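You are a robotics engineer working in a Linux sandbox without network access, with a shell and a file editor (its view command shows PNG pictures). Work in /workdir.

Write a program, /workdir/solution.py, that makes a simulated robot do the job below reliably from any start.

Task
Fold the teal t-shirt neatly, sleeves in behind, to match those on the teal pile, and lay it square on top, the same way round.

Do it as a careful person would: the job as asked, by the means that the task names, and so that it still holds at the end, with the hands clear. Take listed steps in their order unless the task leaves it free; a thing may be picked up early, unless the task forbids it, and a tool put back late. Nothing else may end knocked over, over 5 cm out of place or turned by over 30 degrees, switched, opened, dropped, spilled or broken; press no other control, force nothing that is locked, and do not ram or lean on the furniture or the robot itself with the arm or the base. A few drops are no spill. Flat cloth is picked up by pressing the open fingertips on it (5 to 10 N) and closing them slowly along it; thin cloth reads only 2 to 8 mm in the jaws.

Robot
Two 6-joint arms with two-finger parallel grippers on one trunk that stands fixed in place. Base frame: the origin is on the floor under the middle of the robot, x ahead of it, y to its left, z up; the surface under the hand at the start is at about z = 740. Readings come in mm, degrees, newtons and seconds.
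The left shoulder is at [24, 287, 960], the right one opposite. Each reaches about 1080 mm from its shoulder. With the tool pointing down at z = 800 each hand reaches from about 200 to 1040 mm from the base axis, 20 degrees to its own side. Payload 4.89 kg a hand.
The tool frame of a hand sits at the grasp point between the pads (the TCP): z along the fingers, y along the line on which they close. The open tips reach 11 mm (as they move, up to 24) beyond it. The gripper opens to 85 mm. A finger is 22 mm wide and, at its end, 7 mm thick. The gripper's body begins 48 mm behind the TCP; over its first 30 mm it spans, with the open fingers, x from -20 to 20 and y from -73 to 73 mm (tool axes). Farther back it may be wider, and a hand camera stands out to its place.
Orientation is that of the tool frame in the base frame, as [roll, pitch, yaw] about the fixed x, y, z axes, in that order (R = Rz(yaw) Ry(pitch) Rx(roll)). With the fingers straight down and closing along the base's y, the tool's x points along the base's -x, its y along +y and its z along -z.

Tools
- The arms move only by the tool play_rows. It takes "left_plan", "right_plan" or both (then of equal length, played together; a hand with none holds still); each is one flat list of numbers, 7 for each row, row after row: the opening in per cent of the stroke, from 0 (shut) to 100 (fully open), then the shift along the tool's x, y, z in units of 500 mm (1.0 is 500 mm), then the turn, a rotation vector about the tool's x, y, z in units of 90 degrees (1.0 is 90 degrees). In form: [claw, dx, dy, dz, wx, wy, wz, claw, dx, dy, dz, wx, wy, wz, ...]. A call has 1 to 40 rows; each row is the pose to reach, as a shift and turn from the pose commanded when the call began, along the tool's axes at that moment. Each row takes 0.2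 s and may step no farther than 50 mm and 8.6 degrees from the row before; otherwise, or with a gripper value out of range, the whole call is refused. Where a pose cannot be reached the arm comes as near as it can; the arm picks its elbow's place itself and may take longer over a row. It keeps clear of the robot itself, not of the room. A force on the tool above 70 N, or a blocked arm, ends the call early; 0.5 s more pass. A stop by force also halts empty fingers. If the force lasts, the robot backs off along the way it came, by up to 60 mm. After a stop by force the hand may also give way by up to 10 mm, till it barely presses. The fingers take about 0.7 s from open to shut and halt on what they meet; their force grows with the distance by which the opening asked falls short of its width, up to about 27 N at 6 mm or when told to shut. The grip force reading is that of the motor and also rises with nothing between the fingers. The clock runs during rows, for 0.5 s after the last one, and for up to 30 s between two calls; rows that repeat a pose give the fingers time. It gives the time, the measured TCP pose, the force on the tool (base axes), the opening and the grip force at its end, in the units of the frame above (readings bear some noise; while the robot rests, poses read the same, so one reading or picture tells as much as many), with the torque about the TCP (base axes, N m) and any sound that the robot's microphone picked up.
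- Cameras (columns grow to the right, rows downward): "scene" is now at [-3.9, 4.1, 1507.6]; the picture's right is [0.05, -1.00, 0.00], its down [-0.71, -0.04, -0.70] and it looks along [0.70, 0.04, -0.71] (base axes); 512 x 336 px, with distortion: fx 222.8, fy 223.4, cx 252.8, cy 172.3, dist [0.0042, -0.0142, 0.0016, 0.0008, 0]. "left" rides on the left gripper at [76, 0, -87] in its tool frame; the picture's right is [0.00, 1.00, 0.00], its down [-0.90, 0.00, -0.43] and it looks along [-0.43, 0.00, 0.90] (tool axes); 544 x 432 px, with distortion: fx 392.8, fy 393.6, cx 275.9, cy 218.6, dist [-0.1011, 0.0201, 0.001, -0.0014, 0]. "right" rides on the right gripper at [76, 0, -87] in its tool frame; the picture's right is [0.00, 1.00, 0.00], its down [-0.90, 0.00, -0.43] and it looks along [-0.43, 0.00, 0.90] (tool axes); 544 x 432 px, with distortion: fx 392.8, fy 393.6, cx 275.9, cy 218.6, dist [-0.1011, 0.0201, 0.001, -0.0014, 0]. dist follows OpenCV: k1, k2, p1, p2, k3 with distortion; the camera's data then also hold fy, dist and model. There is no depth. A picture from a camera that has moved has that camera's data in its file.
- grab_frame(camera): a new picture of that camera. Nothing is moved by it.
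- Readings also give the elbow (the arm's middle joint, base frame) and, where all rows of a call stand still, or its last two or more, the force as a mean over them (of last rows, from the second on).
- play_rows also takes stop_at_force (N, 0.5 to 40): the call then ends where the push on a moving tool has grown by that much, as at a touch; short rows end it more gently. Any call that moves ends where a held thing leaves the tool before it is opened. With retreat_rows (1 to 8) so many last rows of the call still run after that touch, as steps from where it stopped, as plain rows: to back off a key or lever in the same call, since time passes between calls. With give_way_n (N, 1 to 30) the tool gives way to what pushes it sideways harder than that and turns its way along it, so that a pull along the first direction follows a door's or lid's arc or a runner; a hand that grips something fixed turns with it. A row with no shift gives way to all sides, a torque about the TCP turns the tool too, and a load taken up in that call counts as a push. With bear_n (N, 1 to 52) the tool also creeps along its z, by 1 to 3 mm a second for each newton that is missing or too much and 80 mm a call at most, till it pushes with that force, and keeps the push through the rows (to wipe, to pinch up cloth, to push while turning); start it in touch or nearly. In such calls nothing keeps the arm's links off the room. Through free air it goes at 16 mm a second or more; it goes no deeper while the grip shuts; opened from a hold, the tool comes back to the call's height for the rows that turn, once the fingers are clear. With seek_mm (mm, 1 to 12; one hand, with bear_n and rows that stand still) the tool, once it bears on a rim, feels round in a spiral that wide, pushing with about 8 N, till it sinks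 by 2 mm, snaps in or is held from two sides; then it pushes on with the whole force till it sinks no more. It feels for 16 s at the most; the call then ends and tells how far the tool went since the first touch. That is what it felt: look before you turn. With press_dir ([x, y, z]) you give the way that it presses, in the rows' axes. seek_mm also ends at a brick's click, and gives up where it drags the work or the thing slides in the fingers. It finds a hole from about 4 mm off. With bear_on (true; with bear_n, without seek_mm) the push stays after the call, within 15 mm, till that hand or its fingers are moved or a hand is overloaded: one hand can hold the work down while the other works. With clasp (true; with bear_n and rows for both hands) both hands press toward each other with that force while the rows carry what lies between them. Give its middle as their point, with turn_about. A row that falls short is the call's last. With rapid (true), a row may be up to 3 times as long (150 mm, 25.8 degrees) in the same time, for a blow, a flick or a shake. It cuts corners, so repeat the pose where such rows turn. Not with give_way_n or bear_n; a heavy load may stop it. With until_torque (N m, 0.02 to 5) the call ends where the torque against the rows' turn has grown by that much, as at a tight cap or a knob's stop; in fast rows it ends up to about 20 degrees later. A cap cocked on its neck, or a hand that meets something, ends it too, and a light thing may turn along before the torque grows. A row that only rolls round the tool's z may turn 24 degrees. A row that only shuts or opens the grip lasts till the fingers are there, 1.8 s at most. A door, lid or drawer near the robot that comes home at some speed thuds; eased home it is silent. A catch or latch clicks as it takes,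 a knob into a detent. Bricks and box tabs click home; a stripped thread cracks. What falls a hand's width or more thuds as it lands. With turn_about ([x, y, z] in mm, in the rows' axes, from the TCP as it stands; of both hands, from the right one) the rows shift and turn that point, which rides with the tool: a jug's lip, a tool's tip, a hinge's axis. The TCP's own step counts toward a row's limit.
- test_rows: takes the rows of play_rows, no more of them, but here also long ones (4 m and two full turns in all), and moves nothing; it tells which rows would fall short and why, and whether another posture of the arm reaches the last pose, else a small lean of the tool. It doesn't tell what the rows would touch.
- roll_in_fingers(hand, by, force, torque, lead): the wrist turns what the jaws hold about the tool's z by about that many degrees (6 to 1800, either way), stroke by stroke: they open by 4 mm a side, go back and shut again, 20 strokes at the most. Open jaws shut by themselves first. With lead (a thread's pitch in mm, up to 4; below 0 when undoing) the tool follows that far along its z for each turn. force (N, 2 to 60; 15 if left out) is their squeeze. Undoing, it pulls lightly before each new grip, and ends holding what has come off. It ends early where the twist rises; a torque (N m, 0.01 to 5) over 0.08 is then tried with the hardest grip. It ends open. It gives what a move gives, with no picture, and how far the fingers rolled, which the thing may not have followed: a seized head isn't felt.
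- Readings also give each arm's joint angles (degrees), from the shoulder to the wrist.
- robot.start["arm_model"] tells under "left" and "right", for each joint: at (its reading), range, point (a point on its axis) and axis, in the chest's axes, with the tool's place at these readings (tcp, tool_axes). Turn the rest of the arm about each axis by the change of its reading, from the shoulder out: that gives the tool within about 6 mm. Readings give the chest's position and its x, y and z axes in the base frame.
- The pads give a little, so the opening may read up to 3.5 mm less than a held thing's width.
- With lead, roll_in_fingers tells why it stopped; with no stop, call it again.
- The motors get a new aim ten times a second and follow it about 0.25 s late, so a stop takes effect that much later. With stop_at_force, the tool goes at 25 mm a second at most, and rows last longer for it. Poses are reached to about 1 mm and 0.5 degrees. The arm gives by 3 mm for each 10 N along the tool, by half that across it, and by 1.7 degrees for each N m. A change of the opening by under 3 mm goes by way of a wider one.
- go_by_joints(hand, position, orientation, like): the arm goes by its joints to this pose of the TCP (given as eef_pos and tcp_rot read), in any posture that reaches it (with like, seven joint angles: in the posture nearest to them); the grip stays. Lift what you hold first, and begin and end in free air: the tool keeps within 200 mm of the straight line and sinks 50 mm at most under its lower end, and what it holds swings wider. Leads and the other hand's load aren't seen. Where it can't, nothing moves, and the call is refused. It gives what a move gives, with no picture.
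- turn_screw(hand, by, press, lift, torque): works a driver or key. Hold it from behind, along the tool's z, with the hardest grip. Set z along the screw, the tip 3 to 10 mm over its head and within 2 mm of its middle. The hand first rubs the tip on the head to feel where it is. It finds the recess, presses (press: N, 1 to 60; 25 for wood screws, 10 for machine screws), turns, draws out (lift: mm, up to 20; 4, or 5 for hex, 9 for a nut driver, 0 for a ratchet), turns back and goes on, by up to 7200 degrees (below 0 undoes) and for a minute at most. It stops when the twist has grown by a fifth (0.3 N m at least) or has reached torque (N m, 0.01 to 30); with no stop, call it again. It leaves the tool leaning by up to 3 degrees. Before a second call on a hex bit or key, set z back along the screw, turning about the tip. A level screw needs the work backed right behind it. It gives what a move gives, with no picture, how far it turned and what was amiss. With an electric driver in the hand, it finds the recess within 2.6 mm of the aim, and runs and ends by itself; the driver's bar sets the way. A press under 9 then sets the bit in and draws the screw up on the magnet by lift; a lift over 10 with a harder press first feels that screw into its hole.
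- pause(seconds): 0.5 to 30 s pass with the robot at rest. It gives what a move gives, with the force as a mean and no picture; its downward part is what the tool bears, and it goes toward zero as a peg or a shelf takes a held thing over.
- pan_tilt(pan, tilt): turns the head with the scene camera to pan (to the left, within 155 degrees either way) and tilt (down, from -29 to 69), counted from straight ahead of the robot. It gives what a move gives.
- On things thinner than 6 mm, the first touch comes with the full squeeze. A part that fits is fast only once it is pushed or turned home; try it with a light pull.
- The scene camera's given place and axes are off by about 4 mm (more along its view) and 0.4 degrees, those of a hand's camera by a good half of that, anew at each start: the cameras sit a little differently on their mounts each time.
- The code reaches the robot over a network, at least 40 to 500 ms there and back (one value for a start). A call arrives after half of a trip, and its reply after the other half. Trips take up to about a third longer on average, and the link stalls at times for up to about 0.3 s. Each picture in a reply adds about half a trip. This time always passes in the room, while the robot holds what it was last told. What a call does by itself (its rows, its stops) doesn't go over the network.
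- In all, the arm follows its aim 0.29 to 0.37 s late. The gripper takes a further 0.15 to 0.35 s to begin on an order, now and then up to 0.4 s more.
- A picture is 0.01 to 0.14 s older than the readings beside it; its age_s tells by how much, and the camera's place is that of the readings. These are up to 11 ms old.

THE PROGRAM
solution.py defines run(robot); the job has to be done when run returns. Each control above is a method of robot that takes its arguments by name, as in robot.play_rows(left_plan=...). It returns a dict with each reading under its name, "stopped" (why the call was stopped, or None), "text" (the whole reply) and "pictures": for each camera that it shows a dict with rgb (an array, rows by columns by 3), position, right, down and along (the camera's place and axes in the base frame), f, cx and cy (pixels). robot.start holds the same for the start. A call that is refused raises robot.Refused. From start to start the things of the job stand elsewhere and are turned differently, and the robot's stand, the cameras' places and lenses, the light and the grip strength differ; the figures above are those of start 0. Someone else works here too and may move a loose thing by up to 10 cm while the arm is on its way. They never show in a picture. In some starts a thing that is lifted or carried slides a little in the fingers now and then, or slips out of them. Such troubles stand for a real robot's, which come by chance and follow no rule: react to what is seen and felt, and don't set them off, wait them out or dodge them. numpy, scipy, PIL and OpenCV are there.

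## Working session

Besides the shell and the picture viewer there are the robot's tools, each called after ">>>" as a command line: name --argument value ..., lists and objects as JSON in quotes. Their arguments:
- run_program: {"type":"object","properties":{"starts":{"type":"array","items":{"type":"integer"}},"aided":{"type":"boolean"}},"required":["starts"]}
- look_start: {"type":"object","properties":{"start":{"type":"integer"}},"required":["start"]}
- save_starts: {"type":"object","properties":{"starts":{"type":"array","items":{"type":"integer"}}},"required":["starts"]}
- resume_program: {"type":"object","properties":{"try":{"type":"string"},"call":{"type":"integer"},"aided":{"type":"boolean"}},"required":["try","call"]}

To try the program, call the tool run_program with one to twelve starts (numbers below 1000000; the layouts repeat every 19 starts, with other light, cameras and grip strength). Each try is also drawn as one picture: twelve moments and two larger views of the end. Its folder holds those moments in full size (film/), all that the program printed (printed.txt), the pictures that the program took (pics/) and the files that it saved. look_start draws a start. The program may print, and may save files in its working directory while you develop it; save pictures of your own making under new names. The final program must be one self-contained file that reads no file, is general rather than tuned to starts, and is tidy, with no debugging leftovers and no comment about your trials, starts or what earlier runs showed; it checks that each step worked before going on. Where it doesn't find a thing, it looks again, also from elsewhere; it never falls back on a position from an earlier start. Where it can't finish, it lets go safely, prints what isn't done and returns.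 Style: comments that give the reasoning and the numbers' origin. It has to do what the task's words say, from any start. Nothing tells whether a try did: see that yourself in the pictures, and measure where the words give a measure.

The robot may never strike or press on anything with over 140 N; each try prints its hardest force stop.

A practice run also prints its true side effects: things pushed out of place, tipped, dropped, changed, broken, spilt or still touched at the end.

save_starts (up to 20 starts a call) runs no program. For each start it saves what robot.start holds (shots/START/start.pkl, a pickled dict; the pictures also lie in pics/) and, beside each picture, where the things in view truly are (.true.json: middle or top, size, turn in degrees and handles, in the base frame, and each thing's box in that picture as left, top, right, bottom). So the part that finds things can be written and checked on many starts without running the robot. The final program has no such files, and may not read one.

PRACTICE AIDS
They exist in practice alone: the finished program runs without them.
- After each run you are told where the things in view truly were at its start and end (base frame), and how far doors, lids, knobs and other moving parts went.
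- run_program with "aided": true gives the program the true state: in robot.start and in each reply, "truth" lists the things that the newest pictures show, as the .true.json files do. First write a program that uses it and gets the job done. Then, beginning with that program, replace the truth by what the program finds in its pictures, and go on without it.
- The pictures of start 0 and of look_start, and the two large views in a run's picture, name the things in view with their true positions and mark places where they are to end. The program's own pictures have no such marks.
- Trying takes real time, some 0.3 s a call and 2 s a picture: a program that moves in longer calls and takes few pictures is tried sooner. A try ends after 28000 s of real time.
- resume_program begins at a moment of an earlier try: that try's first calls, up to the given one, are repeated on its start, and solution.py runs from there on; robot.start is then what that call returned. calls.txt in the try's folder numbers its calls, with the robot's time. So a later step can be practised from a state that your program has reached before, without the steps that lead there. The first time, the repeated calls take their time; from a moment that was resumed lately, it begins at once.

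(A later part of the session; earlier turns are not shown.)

>>> run_program --starts '[127,128,129,130,131,132,133,134,135]'

```text
start 127: the program ran to its end; ended at 131 s after 49 calls; force stops 0; side effects: none; picture: runs/020_start127/film.png
truly, at the start (base frame, mm): teal t-shirt middle [859.0, -30.0, 761.0], its own corners (two of the hem, then the upper outer ends) [[743.0, -174.0, 742.0], [784.0, -218.0, 742.0], [945.0, -30.0, 786.0], [805.0, -83.0, 767.0]], the middle of its top edge [846.0, 143.0, 767.0], 24% lying open
truly, at the end (base frame, mm): teal t-shirt middle [769.0, 72.0, 739.0], its own corners (two of the hem, then the upper outer ends) [[997.0, 419.0, 742.0], [576.0, 391.0, 701.0], [555.0, -89.0, 653.0], [804.0, -67.0, 741.0]], the middle of its top edge [839.0, -110.0, 761.0], 68% lying open

start 128: the program ran to its end; ended at 147 s after 51 calls; force stops 0; side effects: none; picture: runs/020_start128/film.png
truly, at the start (base frame, mm): teal t-shirt middle [802.0, -149.0, 761.0], its own corners (two of the hem, then the upper outer ends) [[719.0, -314.0, 742.0], [768.0, -348.0, 742.0], [886.0, -131.0, 786.0], [760.0, -212.0, 767.0]], the middle of its top edge [752.0, 18.0, 767.0], 24% lying open; folded teal t-shirt middle [831.0, -580.0, 769.0], turned -85.0 degrees; folded teal t-shirt middle [848.0, -582.0, 749.0], turned -88.0 degrees
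truly, at the end (base frame, mm): teal t-shirt middle [781.0, 164.0, 743.0], its own corners (two of the hem, then the upper outer ends) [[578.0, -198.0, 720.0], [1009.0, -173.0, 743.0], [927.0, 376.0, 748.0], [662.0, 314.0, 743.0]], the middle of its top edge [772.0, 457.0, 742.0], 81% lying open

start 129: the program ran to its end; ended at 128 s after 46 calls; force stops 0; side effects: none; picture: runs/020_start129/film.png
truly, at the start (base frame, mm): teal t-shirt middle [806.0, -31.0, 761.0], its own corners (two of the hem, then the upper outer ends) [[724.0, -196.0, 742.0], [774.0, -230.0, 742.0], [890.0, -12.0, 786.0], [765.0, -94.0, 767.0]], the middle of its top edge [755.0, 135.0, 767.0], 24% lying open; folded teal t-shirt middle [864.0, -470.0, 769.0], turned -93.0 degrees; folded teal t-shirt middle [881.0, -482.0, 749.0], turned -95.0 degrees
truly, at the end (base frame, mm): teal t-shirt middle [760.0, -14.0, 760.0], its own corners (two of the hem, then the upper outer ends) [[837.0, 53.0, 741.0], [770.0, 387.0, 751.0], [792.0, -122.0, 746.0], [829.0, -80.0, 741.0]], the middle of its top edge [706.0, -89.0, 742.0], 32% lying open

start 130: the program ran to its end; ended at 125 s after 51 calls; force stops 0; side effects: none; picture: runs/020_start130/film.png
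truly, at the start (base frame, mm): teal t-shirt middle [767.0, -61.0, 761.0], its own corners (two of the hem, then the upper outer ends) [[673.0, -219.0, 742.0], [720.0, -257.0, 742.0], [852.0, -48.0, 786.0], [721.0, -121.0, 767.0]], the middle of its top edge [729.0, 109.0, 767.0], 24% lying open; folded teal t-shirt middle [795.0, -537.0, 769.0], turned -90.0 degrees; folded teal t-shirt middle [813.0, -545.0, 749.0], turned -92.0 degrees
truly, at the end (base frame, mm): teal t-shirt middle [762.0, 65.0, 733.0], its own corners (two of the hem, then the upper outer ends) [[876.0, 382.0, 742.0], [579.0, 351.0, 708.0], [569.0, -102.0, 572.0], [870.0, -65.0, 741.0]], the middle of its top edge [766.0, -237.0, 745.0], 70% lying open

start 131: the program ran to its end; ended at 128 s after 51 calls; force stops 0; side effects: none; picture: runs/020_start131/film.png
truly, at the start (base frame, mm): teal t-shirt middle [869.0, -128.0, 761.0], its own corners (two of the hem, then the upper outer ends) [[741.0, -260.0, 742.0], [778.0, -308.0, 742.0], [954.0, -135.0, 786.0], [810.0, -175.0, 767.0]], the middle of its top edge [871.0, 47.0, 767.0], 24% lying open
truly, at the end (base frame, mm): teal t-shirt middle [777.0, 85.0, 746.0], its own corners (two of the hem, then the upper outer ends) [[937.0, 426.0, 742.0], [579.0, 419.0, 707.0], [577.0, -90.0, 763.0], [878.0, -50.0, 741.0]], the middle of its top edge [772.0, -222.0, 754.0], 75% lying open

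start 132: the program ran to its end; ended at 117 s after 45 calls; force stops 0; side effects: none; picture: runs/020_start132/film.png
truly, at the start (base frame, mm): teal t-shirt middle [863.0, -32.0, 761.0], its own corners (two of the hem, then the upper outer ends) [[751.0, -179.0, 742.0], [794.0, -222.0, 742.0], [949.0, -29.0, 786.0], [811.0, -86.0, 767.0]], the middle of its top edge [845.0, 141.0, 767.0], 24% lying open; folded teal t-shirt middle [831.0, -481.0, 769.0], turned -88.0 degrees; folded teal t-shirt middle [849.0, -487.0, 749.0], turned -91.0 degrees
truly, at the end (base frame, mm): teal t-shirt middle [783.0, 26.0, 765.0], its own corners (two of the hem, then the upper outer ends) [[822.0, -21.0, 813.0], [799.0, 387.0, 755.0], [739.0, -49.0, 752.0], [774.0, 3.0, 741.0]], the middle of its top edge [718.0, -90.0, 741.0], 21% lying open

start 133: the program ran to its end; ended at 147 s after 50 calls; force stops 0; side effects: none; picture: runs/020_start133/film.png
truly, at the start (base frame, mm): teal t-shirt middle [858.0, -53.0, 761.0], its own corners (two of the hem, then the upper outer ends) [[750.0, -203.0, 742.0], [793.0, -244.0, 742.0], [943.0, -48.0, 786.0], [806.0, -109.0, 767.0]], the middle of its top edge [834.0, 120.0, 767.0], 24% lying open
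truly, at the end (base frame, mm): teal t-shirt middle [760.0, 87.0, 733.0], its own corners (two of the hem, then the upper outer ends) [[933.0, 428.0, 742.0], [582.0, 419.0, 709.0], [556.0, -71.0, 578.0], [844.0, -51.0, 741.0]], the middle of its top edge [759.0, -207.0, 742.0], 73% lying open

start 134: the program ran to its end; ended at 119 s after 48 calls; force stops 0; side effects: none; picture: runs/020_start134/film.png
truly, at the start (base frame, mm): teal t-shirt middle [810.0, -39.0, 761.0], its own corners (two of the hem, then the upper outer ends) [[691.0, -181.0, 742.0], [732.0, -225.0, 742.0], [895.0, -40.0, 786.0], [755.0, -91.0, 767.0]], the middle of its top edge [799.0, 135.0, 767.0], 24% lying open; folded teal t-shirt middle [862.0, -488.0, 769.0], turned -88.0 degrees; folded teal t-shirt middle [880.0, -494.0, 749.0], turned -91.0 degrees
truly, at the end (base frame, mm): teal t-shirt middle [777.0, 67.0, 744.0], its own corners (two of the hem, then the upper outer ends) [[960.0, 432.0, 742.0], [577.0, 388.0, 698.0], [628.0, -142.0, 761.0], [846.0, -63.0, 741.0]], the middle of its top edge [810.0, -232.0, 742.0], 79% lying open

start 135: the program ran to its end; ended at 125 s after 46 calls; force stops 0; side effects: none; picture: runs/020_start135/film.png
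truly, at the start (base frame, mm): teal t-shirt middle [799.0, -152.0, 761.0], its own corners (two of the hem, then the upper outer ends) [[705.0, -310.0, 742.0], [752.0, -348.0, 742.0], [884.0, -139.0, 786.0], [753.0, -212.0, 767.0]], the middle of its top edge [761.0, 18.0, 767.0], 24% lying open; folded teal t-shirt middle [815.0, -584.0, 769.0], turned -91.0 degrees
truly, at the end (base frame, mm): teal t-shirt middle [757.0, -12.0, 759.0], its own corners (two of the hem, then the upper outer ends) [[852.0, -47.0, 748.0], [787.0, 382.0, 747.0], [795.0, -113.0, 750.0], [667.0, -110.0, 741.0]], the middle of its top edge [856.0, -63.0, 749.0], 26% lying open
```

```bash
cd /workdir && for k in 127 128 129 130 131 132 133 134 135; do echo "$k $(grep -h 'RESULT\|SETBACK' runs/020_start$k/log.txt | cut -d']' -f2 | tr '\n' ' ') $(grep -h 'taut' runs/020_start$k/log.txt | cut -d']' -f2 | tr '\n' ' ')"; done; python3 - <<'EOF'
import cv2,glob,numpy as np
rows=[]
for ks in ([127,128,130,131,133],[134,129,132,135,135]):
    a=[];b=[]
    for k in ks:
        for tag,out,box in (('shoulder',a,(110,340,240,560)),('result',b,(110,340,200,520))):
            f=sorted(glob.glob(f'runs/020_start{k}/v*_{tag}.png'))
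            im=cv2.convertScaleAbs(cv2.imread(f[-1]),alpha=1.4) if f else np.zeros((360,740,3),'u1')
            if tag=='shoulder':
                for x in (585,925): cv2.line(im,(0,int((1350-x)/2.5)),(740,int((1350-x)/2.5)),(90,90,90),1)
            im=im[box[0]:box[1],box[2]:box[3]].copy()
            cv2.putText(im,f'{k}',(2,12),0,.45,(255,255,255),1); out.append(im)
    rows+= [np.hstack(a),np.hstack(b)]
cv2.imwrite('w/a.png',np.vstack(rows))
EOF
```

```text
127  RESULT False     taut 530    taut 619    taut 441    taut 503 
128  RESULT False     taut 527    taut 647    taut 786    taut 605 
129  SETBACK the shoulders are not in view  RESULT False     taut 540    taut 747    taut 440 
130  RESULT True     taut 533    taut 622    taut 421    taut 552 
131  RESULT True     taut 532    taut 768    taut 447    taut 572 
132  SETBACK the shoulders are not in view  RESULT False     taut 526    taut 607    taut 422 
133  RESULT True     taut 539    taut 637    taut 434    taut 546 
134  RESULT True     taut 528    taut 617    taut 457    taut 537 
135  SETBACK the shoulders are not in view  RESULT False     taut 521    taut 615    taut 470 
```

View /workdir/w/a.png

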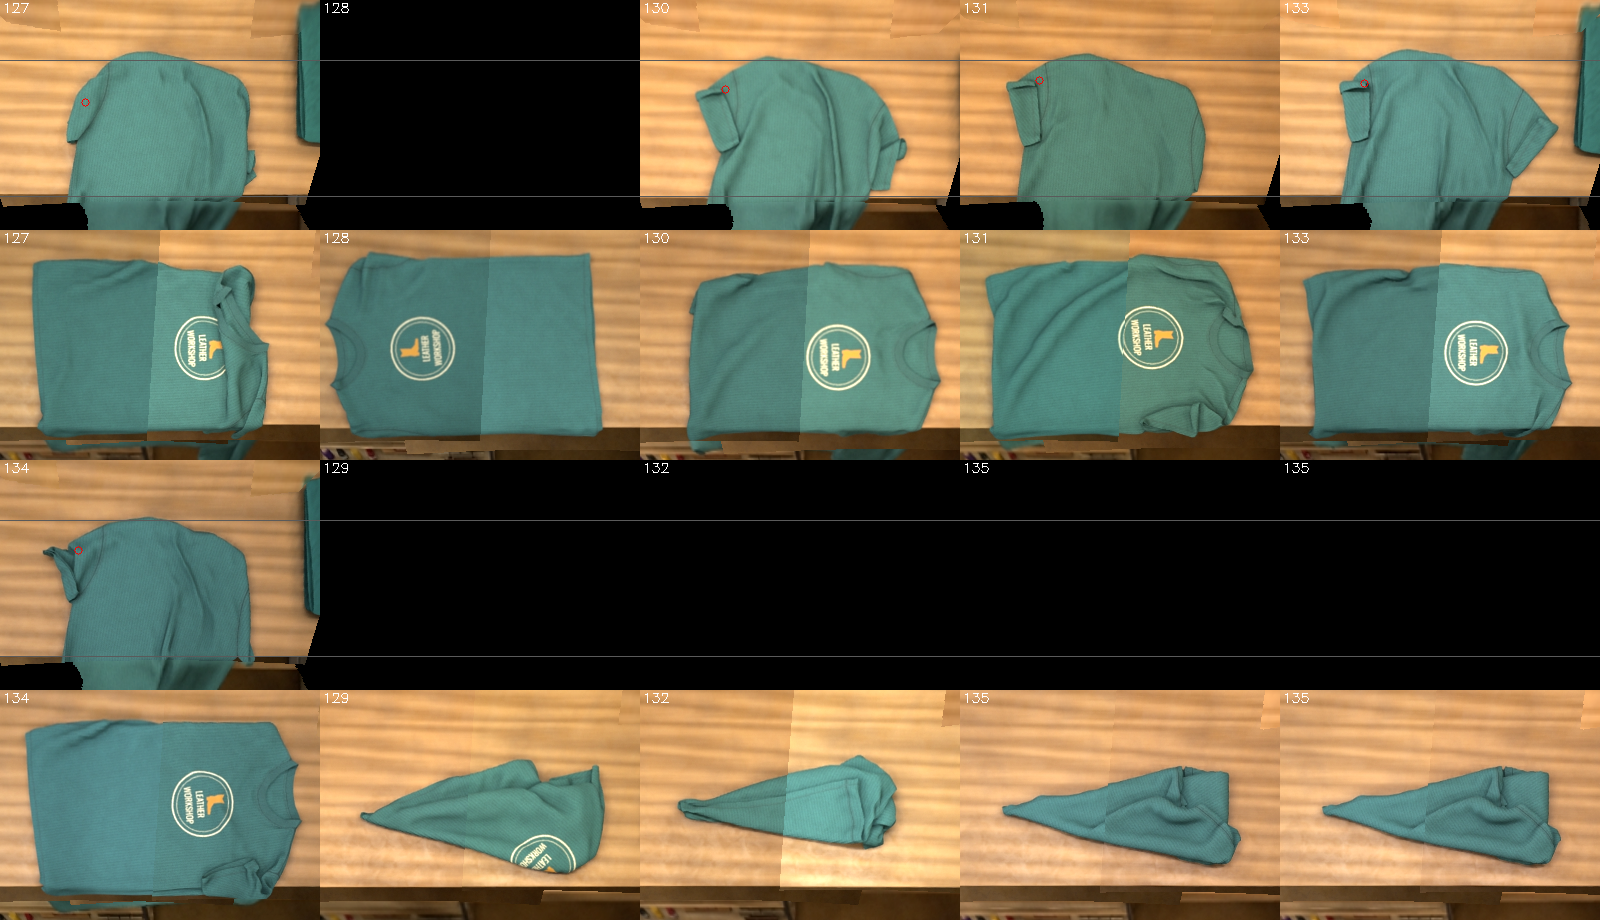

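```bash
cd /workdir; cat build.sh; wc -l src/*.py; grep -n "110" src/job.py
```

```text
#!/bin/bash
cd /workdir/src
if [ "$1" = final ]; then cat core.py see.py job.py | grep -v LOG > ../solution.py
else cat core.py see.py log.py job.py dev.py "$@" > ../solution.py; fi
python3 -c "import ast;ast.parse(open('/workdir/solution.py').read())"
   80 src/base0.py
  457 src/core.py
   10 src/dev.py
   18 src/e1.py
   29 src/e2.py
  134 src/e3.py
   45 src/e4.py
   14 src/exp.py
   41 src/force.py
   29 src/geo.py
  552 src/job.py
   35 src/log.py
  308 src/see.py
    2 src/short.py
   35 src/var.py
 1789 total
121:            above = {hand: backed(pose, 110) for hand, pose in poses.items()}
130:        plan = arms.plan(poses).grip(opening).go({h: backed(p, 110) for h, p in poses.items()})
307:        rim = rim[rim[:, 0] > rim[:, 0].max() - 110]
309:        while not pinch_poses("right", shoulder, 110, 50, slack=30) and shoulder[0] > EDGE + 60:
312:        self.pinch(self.grips({"right": shoulder}, {"right": 110}, 50, turn=-90), 50)
```

```bash
cd /workdir; cat src/job.py | sed -n 1,330p
```

```text
# ---------------------------------------------------------------- the job
def look_poses(y):
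    """Both hand cameras side by side over the table round this y, the arms clear of each other."""
    return {"left": nearest_pose("left", [670, max(y + 190, 60), 1240], 0),
            "right": nearest_pose("right", [650, min(y - 190, -20), 1240], 0)}


def over(xy):
    """The right hand's camera, which looks ahead of its fingers, over this place."""
    return {"left": nearest_pose("left", [670, 240, 1240], 0),
            "right": nearest_pose("right", [xy[0] - 130, xy[1] + 20, 1240], 0)}


def aside(hand):
    return {hand: nearest_pose(hand, [480, 680 * SIDE[hand] if hand == "left" else -480, 1150], 0)}


class Job:
    def __init__(self, robot):
        self.arms = Arms(robot)
        self.view = None       # the latest top view
        self.held = []         # where the hands last let go of the cloth
        self.tried = []        # the pairs of places where they have since tried to take it
        self.pile = None       # the pile's frame as it lies now
        self.home = None       # where the pile belongs, while it is away from there
        self.covered = False   # whether the shirt may lie on the pile

    def time_left(self):
        return PATIENCE - self.arms.now["time"]

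    # ------------------------------------------------------------ looking
    def survey(self, cameras=("left", "right", "scene"), height=TABLE + 8):
        """The loose shirt's cells in a new top view, or None."""
        pics = [self.arms.picture(camera) for camera in cameras]
        self.view, cloth = from_above(pics, height)
        LOG.keep("look", pics); LOG.true()
        # Seen at table height the pile's top looks a little larger; beyond it, to the right, is the wall.
        u, v = np.moveaxis(self.pile.of(GRID), -1, 0)
        cloth &= (GRID[..., 0] > EDGE - 15) & ~((np.abs(u) < PILE_END + 50) & (v < PILE_SIDE + 15))
        found = blobs(cloth, 25000)  # half of what the shirt covers as a heap
        return found[0] if found else None

    def find_shirt(self, height=TABLE + 8):
        """Look from where the hands are, and from other places along the table if the shirt does not show."""
        for y in (None, -60, 200, 500):
            if y is not None:
                self.arms.plan().go(look_poses(y)).play()
            mask = self.survey(height=height)
            if mask is not None:
                return mask
        raise Setback("the shirt is not in view")

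    def look_over(self, xy, height):
        """The teal cells of the right camera's top view of a place."""
        self.arms.plan().grip(85).go(over(xy)).play()
        pic = self.arms.picture("right")
        LOG.keep("over", [pic]); LOG.true()
        self.view, cloth = from_above([pic], height)
        return cloth

    def find_pile(self):
        """Look where the bare pile was last seen, else search from the table's right end."""
        first = np.array([820.0, -480.0]) if self.pile is None else self.pile.origin
        for shift in ((0, 0), (0, 90), (-70, 30), (70, 30), (0, 260)):
            cloth = self.look_over(first + shift, PILE_TOP)
            pile = fit_pile(self.view, cloth, within(first + shift, 350))
            LOG.say("pile", pile and (pile.origin, round(pile.yaw, 1)))
            if pile:
                self.pile = pile
                return
        raise Setback("the pile is not in view")

    def look_at_top(self):
        """The shirt on the pile: its print's middle, and the sides on which cloth sticks out."""
        pile = self.pile
        for shift in ((0, 0), (-40, 60)):
            cloth = self.look_over(pile.origin + shift, PILE_TOP + 14)
            middle = whole_print(self.view, cloth, within(pile.origin, 260))
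            LOG.image("top", self.view, [], [pile.at(np.array([186, 186, -186, -186]), np.array([143, -143, -143, 143]))])
            if middle is not None:
                u, v = pile.of(GRID[blobs(cloth & within(pile.origin, 450), 0)[0]]).T
                # 30 mm allow for bulging folds and the lower shirt's offset; on the right the shirt overhangs at first.
                beyond = {"left": v > PILE_SIDE + 30, "right": v < -PILE_SIDE - 40,
                          "end": (np.abs(u) > PILE_END + 32) & (np.abs(v) < PILE_SIDE + 30)}
                LOG.say("  top", pile.of(middle), {side: int(cells.sum() * CELL ** 2) for side, cells in beyond.items()})
                return middle, [side for side, cells in beyond.items() if cells.sum() * CELL ** 2 > 1200]
        raise Setback("the print does not lie smooth on the pile")

    def hanging(self):
        """What the head camera sees below the hands: length, width at half of it, and whether the print shows."""
        pic = self.arms.picture("scene")
        left, right = self.arms.tip("left"), self.arms.tip("right")
        across, down = np.meshgrid(np.arange(-500, 500, 4.0), np.arange(-40, 860, 4.0))
        points = (left + right) / 2 + across[..., None] * unit(right - left) - down[..., None] * [0, 0, 1]
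        u, v = project(pic, points)
        view = cv2.remap(pic["rgb"], u, v, cv2.INTER_LINEAR)
        cloth = cv2.remap(pic["teal"].astype("u1"), u, v, cv2.INTER_NEAREST) > 0
        cloth &= (np.abs(across) < np.linalg.norm(left - right) / 2 + 60) & (points[..., 2] > TABLE - 10)
        LOG.image("hang", view); LOG.keep("hang", (pic, left, right)); LOG.true()
        found = blobs(cloth, 5000)
        if not found:
            raise Setback("nothing hangs from the hands")
        length = down[found[0]].max()
        width = 4.0 * found[0][np.argmin(np.abs(down[:, 0] - length / 2))].sum()
        score = print_scores(view, found[0], 4.0).max()
        LOG.say("  hang", length, width, round(score, 2))
        return length, width, score > PRINT_SEEN / 2  # this camera's coarse picture weakens the ring

    # ------------------------------------------------------------ gripping and carrying
    def grips(self, points, closing, opening, floor=TABLE, slack=90, turn=0.0, room=22):
        """Poses for pinching at these points with `room` between the arms and a clear way there; or None."""
        inner = min(points, key=lambda h: points[h][0])
        options = [[(cost, hand, pose) for cost, pose in
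                    pinch_poses(hand, points[hand], closing[hand], opening, floor, slack, turn, hand == inner)[:20]]
                   for hand in points]
        now = self.arms.poses()
        for choice in sorted(itertools.product(*options), key=lambda c: sum(o[0] for o in c)):
            poses = {hand: pose for _, hand, pose in choice}
            above = {hand: backed(pose, 110) for hand, pose in poses.items()}
            if min(gap_of({**now, **poses}), gap_of({**now, **above})) > room and route(now, above):
                return poses
        return None

    def close_on(self, poses, opening):
        """Press the open tips on the cloth with 7 N and close them slowly along it."""
        arms = self.arms
        LOG.say("pinch", poses)
        plan = arms.plan(poses).grip(opening).go({h: backed(p, 110) for h, p in poses.items()})
        plan.to({h: backed(p, 50) for h, p in poses.items()}).back(-34, step=14).play()  # the last 16 mm are felt
        # A row that only moves the fingers would wait for them; a 1 mm rock keeps the closing even.
        plan = arms.plan(poses).wait(4)
        still = dict(plan.at)
        for n, width in enumerate([*np.linspace(opening, 0, 12)[1:], 0, 0, 0]):
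            plan.grip(width).to({h: p + [*(1.2 * (1 - n % 2) * axes(p)[:, 0]), 0, 0, 0] for h, p in still.items()})
        plan.wait(1).play(bear_n=7)
        LOG.say("  shut", [(arms.tip(h), arms.width(h), arms.grip_force(h)) for h in poses])
        for _ in range(2):  # fingers that halted on the ridge with little force get a new run at it
            weak = [h for h in poses if arms.grip_force(h) < 14 and arms.width(h) > 1]
            if weak:
                plan = arms.plan(weak)
                for hand in weak:
                    plan.grip(arms.width(hand) + 3.5, [hand])
                plan.wait(1).grip(0).wait(1).play(bear_n=5)
                LOG.say("  again", [(h, arms.width(h), arms.grip_force(h)) for h in weak])

    def pinch(self, poses, opening, double=()):
        """Take hold of the cloth; the hands in `double` should get both halves of the halved shirt.

        A hand that reads too little tries again 30 mm nearer to the other hand; for both halves, twice.
        """
        arms = self.arms
        if poses is None:
            raise Setback("the hands cannot reach the cloth")
        self.close_on(poses, opening)
        for hand, pose in poses.items():
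            other = arms.pose(OTHER[hand])
            pose = shifted(pose, 30 * unit((tip_of(other) - tip_of(pose))[:2]))
            for least in [TWO_HALVES] * 2 if hand in double else [FIRM]:
                if arms.width(hand) < least and gap_of({hand: pose, OTHER[hand]: other}) > 12:
                    LOG.say("  thin", hand, round(gap_of({hand: pose, OTHER[hand]: other})))
                    arms.plan([hand]).grip(opening).wait(1).back(50, step=25).play()
                    self.close_on({hand: pose}, opening)
        empty = [h for h in poses if arms.width(h) < FIRM]
        if empty:  # lifted by one hand, the shirt would fall into a heap
            arms.plan(poses).grip(opening).wait(1).back(70, step=25).play()
            raise Setback("the %s hand gets no hold of the cloth" % empty[0])

    def check(self, hands=HANDS):
        for hand in hands:
            if not self.arms.holds(hand):
                raise Setback("the %s hand holds no cloth" % hand)

    def let_go(self, then):
        """Open halfway, so as not to sweep the cloth aside, draw back and go to the poses `then`."""
        LOG.say("  let go", [(self.arms.tip(h), self.arms.width(h), self.arms.grip_force(h)) for h in HANDS])
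        held = [self.arms.tip(h)[:2] for h in HANDS if self.arms.holds(h)]
        if held:
            self.held, self.tried = held, []
        self.arms.plan().grip(42).wait(1).back(70, step=25).grip(85).back(50).go(then).play()

    def lift(self, hold, goal, first, step=46.0):
        """Lift what both hands hold by `first`, then carry it to `goal` while it turns to face the robot."""
        up = np.array([*hold.mid[:2], TABLE + first])
        way = hold.way(up, goal, 2 + int(abs(wrap(90 - hold.line)) // 15), (hold.line, 90.0))
        self.arms.plan().to(hold.at(up, hold.line), *way, step=step, ease=2).play()
        self.check()

    def hang_up(self, goal, widest, first=130):
        """Lift what both hands hold and part the hands till it pulls with 3 N: that shakes out its pleats."""
        arms, hold = self.arms, Hold(self.arms)
        hold.half *= 0.95
        self.lift(hold, goal, first)
        plan = arms.plan()
        plan.to({h: shifted(p, [0, SIDE[h] * (widest / 2 - hold.half)]) for h, p in plan.at.items()})
        plan.play(stop_at_force=3)
        self.check()
        hold = Hold(arms)
        LOG.say("  taut", round(2 * hold.half))
        hold.half -= 4
        return hold

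    def lay(self, hold, y, start, end, length, height=35.0):
        """Let the hanging cloth down so that it lands at x = start and is drawn out to x = end."""
        top = [hold.farthest(start, y, TABLE + length + 10), y, TABLE + length + 10]
        self.arms.plan().to(hold.at(top), ease=2).to(*hold.way(top, [end, y, TABLE + height]), ease=2).play()

    def put_down(self):
        """Lay whatever is still held on the free part of the table and let go."""
        arms = self.arms
        held = [h for h in HANDS if arms.holds(h)]
        if len(held) == 2:
            hold = Hold(arms)
            self.lift(hold, [800, 230, HIGH], max(hold.mid[2] - TABLE, 210))
            self.lay(hold, 230, 1000, 630, 450)
        elif held:
            hand, other = held[0], OTHER[held[0]]
            yaw, tip = float(np.clip(arms.pose(hand)[3], -90, 90)), arms.tip(hand)
            arms.plan([other]).grip(85).back(60).to(aside(other)).play()
            # The shirt may hang in front of the table: from 880 above it, even its diagonal clears the edge.
            # Then drawn out along the table, it offers two far-apart ends next.
            y = max(self.pile.origin[1] + PILE_SIDE + 130, -200.0)
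            start, end = ([780, y], [780, y + 600]) if hand == "left" else ([700, 280], [800, y])
            way = [[*tip[:2], max(tip[2], 1000)], [750, 0, TABLE + 880], [*start, HIGH], [*end, TABLE + 50]]
            way = [{hand: nearest_pose(hand, p, yaw)} for p in way]
            arms.plan([hand]).to(*way[:2], ease=2).wait(6).to(*way[2:], ease=2).play()
        self.let_go(look_poses(150))

    # ------------------------------------------------------------ opening the shirt out
    def choices(self, mask):
        """Kinds and pairs of places to lift the shirt by, the most promising first.

        Lifted by its two ends, a heap lets a hem corner fall free. Lifted by that corner and the far end,
        or by a side seam, it shows the whole hem.
        """
        rim, pair = outline(mask), hem_pair(mask, self.held)
        if pair:
            yield "hem", pair
        for corner in corners(mask):
            if corner["run"] > 170 and not near_any(corner["at"], self.held):  # a sleeve's edges are shorter
                for point in self.held:
                    if np.linalg.norm(point - corner["at"]) > 480:
                        yield "corner", (corner["at"], rim[np.argmin(np.linalg.norm(rim - point, axis=1))])
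                yield "corner", (corner["at"], rim[np.argmax(np.linalg.norm(rim - corner["at"], axis=1))])
        yield from (("seam", ends) for ends in seams(mask, self.held))
        longest = heading(np.linalg.eigh(np.cov(GRID[mask].T))[1][:, 1])
        for turn in (0, 20, -20, 45, -45, 70, -70, 90):
            reach = rim @ along(longest + turn)
            ends = [rim[np.argmax(reach)], rim[np.argmin(reach)]]
            if not all(near_any(end, self.held) for end in ends):  # the same grips would change nothing
                yield "ends", ends

    def grips_at_tips(self, mask, ends):
        """Poses that pinch the cloth's tips at both ends, each across the way that it points; or None."""
        tips = sorted((tip_near(mask, end) for end in ends), key=lambda t: -t[0][1])
        for (left, left_out), (right, right_out) in (tips, tips[::-1]):
            turn = wrap(90 - heading(left - right))
            if abs(turn) < 125:
                closing = {"left": heading(left_out) + 90, "right": heading(right_out) + 90}
                poses = self.grips({"left": left, "right": right}, closing, 50, turn=turn)
                if poses:
                    return poses
        return None

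    def open_out(self, mask):
        """Lift the shirt once and lay it down more open."""
        for kind, ends in self.choices(mask):
            failed = any(all(near_any(end, pair, 30) for end in ends) for pair in self.tried)
            poses = None if failed else self.grips_at_tips(mask, ends)
            if poses:
                break
        else:
            self.held, self.tried = [], []
            raise Setback("the hands cannot reach the cloth")
        self.tried.append(ends)
        LOG.image(kind, self.view, [tip_of(p) for p in poses.values()], [outline(mask)])
        self.pinch(poses, 50)
        # Drawn out away from the robot, the loose part lies where both hands reach it. Drawn toward it, none
        # can drop over the table's edge: better for a heap, and good enough with the corner in the right hand.
        toward = not self.held or kind == "corner" and near_any(self.arms.tip("right")[:2], ends[:1])
        # A wide hang needs the room on the left, away from the pile. 860 is more than the shirt's diagonal.
        hold = self.hang_up([820, 0, HIGH + 20] if kind == "hem" else [820, 200, HIGH], 860)
        length, width, print_faces_robot = self.hanging()
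        LOG.say("  kind", kind, "toward" if toward else "away")
        if 360 < 2 * hold.half < 500 and length > 530 and width > 320:  # it hangs by the hem, perhaps gathered
            self.lay_across(hold, length)
        elif 500 < 2 * hold.half < 640 and length > 450 and width > 500:  # by one whole side
            self.lay_flat(hold, print_faces_robot)
        else:
            self.lay(hold, 200, *((1000, 630) if toward else (620, 990)), length)
            self.let_go(look_poses(200))

    def lay_across(self, hold, length):
        """From the hang by the hem, lay the shirt print up across the table: it is longer than the reach is deep."""
        arms = self.arms
        # Over half of it lands on the table, and the drag draws the sleeves out from under the shoulders.
        # The left hand keeps its hem corner, in front of the table's edge; a shorter hang is drawn less far.
        self.lay(hold, 0, 940, max(380, 1010 - length), length, height=90)
        self.check(["left"])
        arms.plan(["right"]).grip(60).wait(1).grip(85).back(100).to({"right": look_poses(200)["right"]}).play()
        mask = self.survey(("right", "scene"))
        if mask is None:
            raise Setback("the shoulders are not in view")
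        # The right hand takes the shoulder on the same side: the far corner in line with the left hand.
        rim = outline(mask)
        rim = rim[rim[:, 0] > rim[:, 0].max() - 110]
        shoulder = rim[np.argmax(rim @ [0.7, 1] - 1e3 * (rim[:, 1] > arms.tip("left")[1] + 5))] - [22, 20]
        while not pinch_poses("right", shoulder, 110, 50, slack=30) and shoulder[0] > EDGE + 60:
            shoulder[0] -= 12
        LOG.image("shoulder", self.view, [shoulder])
        self.pinch(self.grips({"right": shoulder}, {"right": 110}, 50, turn=-90), 50)
        hold = self.hang_up([820, 120, HIGH], 720, first=260)
        self.lay_flat(hold, self.hanging()[2])

    def lay_flat(self, hold, print_faces_robot):
        """From the hang by one side, lay the shirt print up: the face that trails comes to lie on top."""
        y = max(self.pile.origin[1] + 610, 100.0)  # the collar stays 100 mm clear of the pile
        self.lay(hold, y, *((570, 1020) if print_faces_robot else (1065, 590)), 450)
        self.let_go(look_poses(y))

    # ------------------------------------------------------------ folding
    def fold_hem(self, mask, frame):
        """Lift the shirt by its middle line, turn it, and draw it toward the robot: the hem half ends underneath."""
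        arms, points = self.arms, {}
        # The line through the middles between shoulder and hem, on either side, corrects the sides' heading.
        left, right = (sum(s * edge_from(mask, frame.at(0, v), s * frame.basis[0]) for s in (1, -1))
                       for v in (130, -130))
        slant = np.clip(np.degrees(np.arctan((left - right) / 2 / 260)), -6, 6)
        line = Frame(frame.at(-HEM_FOLD, 0), frame.yaw - slant)
```

```bash
cd /workdir; cat src/job.py | sed -n 330,552p
```

```text
        line = Frame(frame.at(-HEM_FOLD, 0), frame.yaw - slant)
        for hand in HANDS:
            out = SIDE[hand] * line.basis[1]
            reach = min(edge_from(mask, line.origin, out) - 18, 180)
            while reach > 60 and ((line.origin + reach * out)[0] < EDGE + 16
                                  or not pinch_poses(hand, line.origin + reach * out, line.yaw, 50, slack=10)):
                reach -= 5
            points[hand] = line.origin + reach * out
        LOG.image("flat", self.view, points.values(), [outline(mask)])
        self.pinch(self.grips(points, dict.fromkeys(HANDS, line.yaw), 50, slack=20, turn=90), 50)
        hold = Hold(arms)
        hold.half += 4  # keeps the fold taut
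        y = BENCH + line.of(hold.mid[:2])[1]
        # The halves are 345 long. Going down at 45 degrees lays them without a drag or a pleat, and the fold
        # falls some 28 mm beyond the tips, just inside the table's edge.
        top = [hold.farthest(966, y, TABLE + 345), y, TABLE + 345]
        self.lift(hold, [top[0] - 25, y, TABLE + 410], 390, step=36)
        plan = arms.plan().to(hold.at(top), step=24, ease=1)
        plan.to(*hold.way(top, [EDGE + 46, y, TABLE + 28]), step=32, ease=2).play()
        self.check()
        self.let_go(look_poses(BENCH - 60))

    def find_halved(self):
        self.arms.plan().go(look_poses(BENCH - 60)).play()
        mask = self.find_shirt(TABLE + 12)
        shape = halved_shape(self.view, mask)
        if not shape:
            LOG.image("badhalf", self.view)
            raise Setback("the first fold is not neat")
        return shape

    def pinch_side(self, frame, v, fold, floor, opening):
        """Pinch a side's fold line at the first fold and near the shoulder, where the hem still lies under it."""
        points = {"left": frame.at(18 - fold, v), "right": frame.at(min(172, HEM_DROP - 2 * fold - 34), v)}
        LOG.image("half" if floor == TABLE else "side", self.view, points.values())
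        how = points, dict.fromkeys(HANDS, frame.yaw + 90), opening, floor
        poses = self.grips(*how, slack=20, room=47) or self.grips(*how, slack=20)  # 47 leaves room for a second try
        self.pinch(poses, opening, double=["right"])
        hold = Hold(self.arms)
        hold.half += 3
        return hold

    def lay_side(self, hold, *stations):
        """Carry a side's fold line through stations (u, v, height) over the pile, and let it go at the last."""
        line = self.pile.yaw + 180
        places = [np.array([*self.pile.at(u, v), PILE_TOP + height]) for u, v, height in stations]
        way = hold.way(hold.mid, places[0], 3, (hold.line, line))
        for start, end in zip(places[:-2], places[1:-1]):
            way += hold.way(start, end, 3, (line, line))
        self.arms.plan().to(*way, step=30, ease=2).play()
        self.check()
        self.arms.plan().to(*hold.way(*places[-2:], 3, (line, line)), step=24, ease=2).play()
        self.check()
        self.let_go(over(self.pile.origin))

    def fold_right(self, frame, fold, top):
        """Draw the shirt onto the pile by its right fold line; the flap and its sleeve hang and end underneath."""
        hold = self.pinch_side(frame, -SIDE_FOLD, fold, TABLE, 44)
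        u = frame.of(hold.mid[:2])[0] - (top - fold) / 2  # centres the shirt's length on the pile
        here = self.pile.of(hold.mid[:2])
        # Flap and sleeve are 225 long. The left side trails on the table, which keeps the first fold shut.
        # The shirt ends a little to the right, so that its left fold line lies well on the pile.
        self.covered = True
        self.lay_side(hold, (here[0], here[1] - 30, 190), (u, 89, 245), (u, -146, 28))

    def fold_left(self, middle, fold):
        """Peel the left side up and inward till its flap hangs free, then lay it back over the flap."""
        pile = self.pile
        # The outer finger, 34 from the fold line, should stand on the pile too; 115 keeps the fold off the print.
        v = np.clip(PILE_SIDE - 36 - pile.of(middle)[1], 115, SIDE_FOLD)
        hold = self.pinch_side(Frame(middle, pile.yaw), v, fold, PILE_TOP, 54)
        u, v = pile.of(hold.mid[:2])
        # Any higher and the right fold, 268 away, would lift too. The way back draws the shirt to the middle.
        self.lay_side(hold, (u, max(v - 210, -92), 205), (u, PILE_SIDE - 19, 28))

    # ------------------------------------------------------------ moving the pile
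    def drag_pile(self, goal):
        """Press on the middle of the bare pile with 12 N and slide it; its shirts cling together and go as one."""
        arms = self.arms
        for _ in range(4):
            shift = goal - self.pile.origin
            if np.linalg.norm(shift) < 15:
                return
            pose = np.array([*self.pile.origin, PILE_TOP + tip_depth(85) + 5, self.pile.yaw + 90, 0, 0])
            arms.plan(["right"]).grip(85).to({"right": backed(pose, 90)}).back(-90, step=24, ease=1).play()
            plan = arms.plan(["right"]).wait(4)
            plan.to({"right": shifted(pose, shift + 3 * unit(shift))}, step=20, ease=2).wait(1).play(bear_n=12)
            self.pile = Frame(arms.tip("right")[:2], self.pile.yaw)
            arms.plan(["right"]).back(90, step=24).play()
            self.find_pile()
        raise Setback("the pile does not slide")

    def push_pile(self, shift):
        """Push the covered pile from its left side or its near end; a press on top would only slide the shirt off."""
        arms, pile = self.arms, self.pile
        du, dv = pile.basis @ shift
        inward, half, yaw = (-pile.basis[1], PILE_SIDE, 90) if -dv > du else (pile.basis[0], PILE_END, 0)
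        if shift @ inward < 0.85 * np.linalg.norm(shift):  # more of a slant and the tips would skid
            shift = inward * (shift @ inward)
        skid = 0.2 * (shift - inward * (shift @ inward))  # even so the pile lags by a fifth of the slant
        # The open tips skim the table to meet the lowest shirt, on a line through the pile's middle.
        # A slight lean keeps the gripper off the shirt on top; with more, the tips would ride up onto the lowest.
        lean, depth = 14.0, tip_depth(85)
        s, c = np.sin(np.radians(lean)), np.cos(np.radians(lean))
        touch = pile.origin - shift * (half + 3) / (shift @ inward) - inward * (11 * c + depth * s)
        pose = np.array([*touch, TABLE + 3 + 11 * s + depth * c, pile.yaw + yaw, *(lean * inward)])
        start = shifted(pose, -38 * unit(shift))
        plan = arms.plan(["right"]).grip(85).to({"right": backed(start, 150)}).to({"right": backed(start, 50)})
        plan.to({"right": start}, step=16).play()
        arms.plan(["right"]).to({"right": shifted(pose, shift + skid)}, step=16, ease=3).wait(1).play()
        self.pile = Frame(pile.origin + shift, pile.yaw)
        arms.plan(["right"]).to({"right": shifted(pose, shift + skid - 20 * inward)}).back(130, step=30).play()

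    def push_home(self):
        """Push the covered pile back to its place. The print rides on it and shows how far it has come."""
        def seen_print():
            cloth = self.look_over(self.pile.origin, PILE_TOP + 14)
            LOG.image("home", self.view)
            return find_print(self.view, cloth, within(self.pile.origin, 350))

        for _ in range(3):
            origin, before = self.pile.origin, seen_print()
            du, dv = self.pile.basis @ (self.home - origin)
            if max(du, -dv) < 16:
                break
            self.push_pile(self.home - origin)
            after = seen_print()
            if before is not None and after is not None:
                self.pile = Frame(origin + after - before, self.pile.yaw)
            LOG.say("  pushed", self.pile.origin, self.home)
        if np.linalg.norm(self.home - self.pile.origin) > 45:
            print("Not done: the pile is not back in its place.")

    def take_off(self):
        """Carry a shirt that lies on or against the pile back to the free table."""
        arms, pile = self.arms, self.pile
        arms.plan().grip(85).go(look_poses(pile.origin[1] + 200)).play()
        self.view, cloth = from_above([arms.picture(camera) for camera in HANDS], TABLE + 25)
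        found = blobs(cloth & (GRID[..., 0] > EDGE), 25000)
        LOG.image("takeoff", self.view)
        if len(found) == 1:  # shirt and pile show as one
            rim = outline(found[0])
            end = rim[np.argmax(pile.of(rim)[:, 1])]
            on_table = pile.of(end)[1] > PILE_SIDE + 90
            point, floor = (tip_near(found[0], end)[0], TABLE) if on_table else (pile.at(-60, 60), PILE_TOP)
            arms.plan(["right"]).to(aside("right")).play()
            self.pinch(self.grips({"left": point}, {"left": 60}, 50, floor), 50)
            self.put_down()
        self.find_pile()
        self.covered = False

    # ------------------------------------------------------------ the whole job
    def attempt(self):
        """From any state to the folded shirt on the pile."""
        if self.covered:
            self.take_off()
        else:
            self.find_pile()
        if self.home is not None:
            self.drag_pile(self.home)
            self.home = None
        self.arms.plan().go(look_poses(150 if self.held else -60)).play()
        while True:
            mask = self.find_shirt()
            frame = flat_shape(self.view, mask)
            if frame:
                break
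            if self.time_left() < 0:
                raise Setback("the shirt does not open out")
            self.open_out(mask)
        self.fold_hem(mask, frame)
        self.find_halved()
        self.find_pile()
        self.home = self.pile.origin
        self.drag_pile(STATION)
        frame, fold, top = self.find_halved()  # the pile may have nudged it
        self.fold_right(frame, fold, top)
        middle, out = self.look_at_top()
        for _ in range(2):
            self.fold_left(middle, fold)
            middle, out = self.look_at_top()
            if "left" not in out:
                break
        if out or np.linalg.norm(middle - self.pile.at(-PRINT_BACK, 0)) > 38:
            raise Setback("the shirt does not lie square on the pile")

    def free_hands(self):
        try:
            self.put_down()
        except Setback:  # no way to lay it down: let go right here
            self.arms.plan().grip(85).wait(4).part().back(60).play()

    def run(self):
        self.arms.note(self.arms.robot.pan_tilt(pan=0, tilt=38))  # the head sees the table and what hangs over it
        for count in itertools.count(1):
            try:
                self.attempt()
                break
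            except Setback as why:
                LOG.say("SETBACK", why)
                self.free_hands()
                # A shirt is taken off the pile again only with time enough to open it out anew.
                if count == ATTEMPTS or self.time_left() < (170 if self.covered else 0):
                    print("Not done: %s." % why)
                    break
                print("Starting over: %s." % why)
        if self.covered:
            self.push_home()
        elif self.home is not None:
            self.find_pile()
            self.drag_pile(self.home)


def run(robot):
    job = Job(robot)
    try:
        job.run()
    except Setback as why:
        print("Not done: %s." % why)
        try:
            job.free_hands()
        except Setback as worse:
            print("The hands could not be drawn back: %s." % worse)
```

```bash
cd /workdir; diff <(cat src/core.py src/see.py src/job.py | grep -v LOG) w/sol_017.py; ls; ls runs 2>/dev/null | tail -30
```

```text
41d40
< ATTEMPTS = 8         # so many setbacks mean that looking again does not help
399,401c398
<         if "left the tool" in (reply["stopped"] or "") and all(self.opening.values()):
<             self.arms.plan(self.at).to(self.at, step=24).play()  # cloth only clung to the open fingers
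<         elif reply["stopped"]:
---
>         if reply["stopped"]:
882c879
<         plan.to({h: backed(p, 50) for h, p in poses.items()}).back(-34, step=14).play()  # the last 16 mm are felt
---
>         plan.back(-60).back(-34, step=14).play()  # the last 16 mm are felt
967,968c964
<             # The shirt may hang in front of the table: from 880 above it, even its diagonal clears the edge.
<             # Then drawn out along the table, it offers two far-apart ends next.
---
>             # Drawn out along the table, the shirt offers two far-apart ends next.
970,973c966,968
<             start, end = ([780, y], [780, y + 600]) if hand == "left" else ([700, 280], [800, y])
<             way = [[*tip[:2], max(tip[2], 1000)], [750, 0, TABLE + 880], [*start, HIGH], [*end, TABLE + 50]]
<             way = [{hand: nearest_pose(hand, p, yaw)} for p in way]
<             arms.plan([hand]).to(*way[:2], ease=2).wait(6).to(*way[2:], ease=2).play()
---
>             start, end = ([760, y], [760, y + 600]) if hand == "left" else ([660, 330], [800, y])
>             way = [[*tip[:2], max(tip[2], 1000)], [*start, HIGH], [*end, TABLE + 50]]
>             arms.plan([hand]).to(*({hand: nearest_pose(hand, p, yaw)} for p in way), ease=2).play()
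1041,1043c1036,1037
<         # Over half of it lands on the table, and the drag draws the sleeves out from under the shoulders.
<         # The left hand keeps its hem corner, in front of the table's edge; a shorter hang is drawn less far.
<         self.lay(hold, 0, 940, max(380, 1010 - length), length, height=90)
---
>         # The shoulders land on the table; the left hand keeps its hem corner, in front of the table's edge.
>         self.lay(hold, 0, 925, 370, length, height=90)
1138,1139c1132
<         # The outer finger, 34 from the fold line, should stand on the pile too; 115 keeps the fold off the print.
<         v = np.clip(PILE_SIDE - 36 - pile.of(middle)[1], 115, SIDE_FOLD)
---
>         v = min(SIDE_FOLD, PILE_SIDE - 15 - pile.of(middle)[1])
1171c1164
<         # A slight lean keeps the gripper off the shirt on top; with more, the tips would ride up onto the lowest.
---
>         # A slight lean keeps the fingers off the shirt on top.
1177,1178c1170
<         plan = arms.plan(["right"]).grip(85).to({"right": backed(start, 150)}).to({"right": backed(start, 50)})
<         plan.to({"right": start}, step=16).play()
---
>         arms.plan(["right"]).grip(85).to({"right": backed(start, 150)}).back(-100).back(-50, step=16).play()
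1261c1253
<         for count in itertools.count(1):
---
>         while True:
1268c1260
<                 if count == ATTEMPTS or self.time_left() < (170 if self.covered else 0):
---
>                 if self.time_left() < (170 if self.covered else 0):
build.sh
old
pics
runs
shots
solution.py
src
start0
w
018_start106
018_start107
018_start108
018_start109
018_start110
018_start111
018_start112
018_start113
018_start114
019_start115
019_start116
019_start117
019_start118
019_start119
019_start120
019_start121
019_start122
019_start123
019_start124
019_start125
019_start126
020_start127
020_start128
020_start129
020_start130
020_start131
020_start132
020_start133
020_start134
020_start135
```

```bash
cd /workdir; grep -h -B1 -A1 "kind hem" runs/01[0-6]*/printed.txt runs/020*/printed.txt | grep hang | awk '{print $(NF-2)}' | sort -n | tr '\n' ' '; echo; cat w/shoulders.py; sed -n 1,60p src/core.py
```

```text
import sys; sys.path.insert(0,'/workdir/w')
from an89 import *
import os
run=sys.argv[1]; ks=sys.argv[2].split(','); per=int(sys.argv[3]); mx=int(sys.argv[4]) if len(sys.argv)>4 else 9
ims=[]
for k in ks:
    R=f'{run}_start{k}'; cnt=0
    for f in sorted(glob.glob(f'/workdir/runs/{R}/pics/*_right.png')):
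        n=int(f[-13:-10])
        if n==0 or not os.path.exists(f'/workdir/runs/{R}/pics/{n+1:03d}_scene.png') or os.path.exists(f'/workdir/runs/{R}/pics/{n-1:03d}_left.png'): continue
        cnt+=1
        if cnt>mx: break
        pic=load(R,f'{n:03d}_right'); sc=load(R,f'{n+1:03d}_scene'); sc['free'][:]=1
        v,c=S.from_above([pic,sc],748)
        u,vv=S.GRID[...,0],S.GRID[...,1]
        c&=(u>570)&(vv>-330)
        b=S.blobs(c,25000)
        v=np.ascontiguousarray(v[:,:,::-1]); v=cv2.convertScaleAbs(v,alpha=1.5)
        for x in (585,925): cv2.line(v,tuple(S.to_cell([x,500]).astype(int).tolist()),tuple(S.to_cell([x,-750]).astype(int).tolist()),(90,90,90),1)
        for y in (0,228): cv2.line(v,tuple(S.to_cell([450,y]).astype(int).tolist()),tuple(S.to_cell([1150,y]).astype(int).tolist()),(90,90,90),1)
        if b:
            rim=S.outline(b[0]); rim=rim[rim[:,0]>rim[:,0].max()-110]
            sh=rim[np.argmax(rim@[0.7,1]-1e3*(rim[:,1]>233))]-[22,20]
            cv2.circle(v,tuple(S.to_cell(sh).astype(int).tolist()),4,(0,0,255),1)
        a=S.to_cell([1050,380]).astype(int); b=S.to_cell([480,-380]).astype(int)
        v=v[a[1]:b[1],a[0]:b[0]].copy()
        cv2.putText(v,f'{k} {n}',(2,12),0,.45,(255,255,255),1); ims.append(v)
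while len(ims)%per: ims.append(ims[0]*0)
cv2.imwrite('/workdir/w/a.png',np.vstack([np.hstack(ims[i:i+per]) for i in range(0,len(ims),per)]))
"""Fold the loose teal t-shirt like those on the pile and lay it on top.

1. Open it out: lift it by two far-apart places and lay it down again until both hem corners show. Hung by
   those it falls flat; then it is taken by one side and laid print up, across the table.
2. Fold it in half: pinch the fold line, lift, and draw it down so that the hem half ends behind the chest.
3. Slide the pile in front of the robot, since the left arm cannot reach it where it lies.
4. Fold the right side behind while laying the shirt on the pile, then tuck the left side under.
5. Push the pile back to its place.

Every fold is made by pinching the fold line at both ends: cloth springs open where no hand forces the crease.
Units are mm, degrees, newtons and seconds, in the base frame.
"""
import itertools

import cv2
import numpy as np
from scipy import ndimage, optimize
from scipy.spatial.transform import Rotation as Rot

HANDS = ("left", "right")
SIDE = {"left": 1.0, "right": -1.0}
OTHER = {"left": "right", "right": "left"}

TABLE = 740.0        # height of the table top
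EDGE = 585.0         # x of its near edge
PILE_TOP = 779.0     # two folded shirts of 20 mm each
PILE_SIDE = 143.0    # half the pile's width
PILE_END = 186.0     # half its length
PRINT_BACK = 68.0    # the print's middle lies this far from the pile's middle, away from the collar
HEM_DROP = 416.0     # from the print's middle to the hem; the collar is 238 the other way, the body 465 wide
HEM_FOLD = 103.0     # the first fold, below the print: it gives the pile's 345 length and keeps the hem hidden
SIDE_FOLD = 134.0    # the side folds, beside the print: with their bulge they give the pile's width

FIRM = 1.3           # shut jaws that read less hold only an edge, which slips out
TWO_HALVES = 4.35    # they read up to about 4 on one half of the shirt, and 4.5 to 9 on both

HIGH = 1360.0        # tips this high keep a hanging shirt off the table
BENCH = 220.0        # y of the halved shirt: clear of STATION, its right fold line in the right arm's reach
STATION = np.array([795.0, -222.0])  # both hands reach both sides of a pile that lies here
PATIENCE = 620.0     # seconds after which nothing new is begun; one go at the whole job takes about 230
ATTEMPTS = 8         # so many setbacks mean that looking again does not help


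class Setback(Exception):
    """A step did not work; the job looks again and goes on from what it sees."""


def unit(v):
    v = np.asarray(v, float)
    return v / np.linalg.norm(v)


def heading(v):
    return float(np.degrees(np.arctan2(v[1], v[0])))


def along(deg):
    return np.array([np.cos(np.radians(deg)), np.sin(np.radians(deg))])
```

```bash
cd /workdir; grep -h "hang" runs/020*/printed.txt | head -40; grep -h "hang" runs/019*/printed.txt | head -40; python3 w/shoulders.py 020 127,128,130,131,133,134 6 1; ls runs | cut -c1-3 | uniq -c
```

```text
      1 002
      1 003
      4 004
     12 005
     12 006
     12 007
      8 008
     12 009
      1 010
      1 011
      1 012
     12 013
     12 014
     12 015
     12 016
     12 017
     12 018
     12 019
      9 020
```

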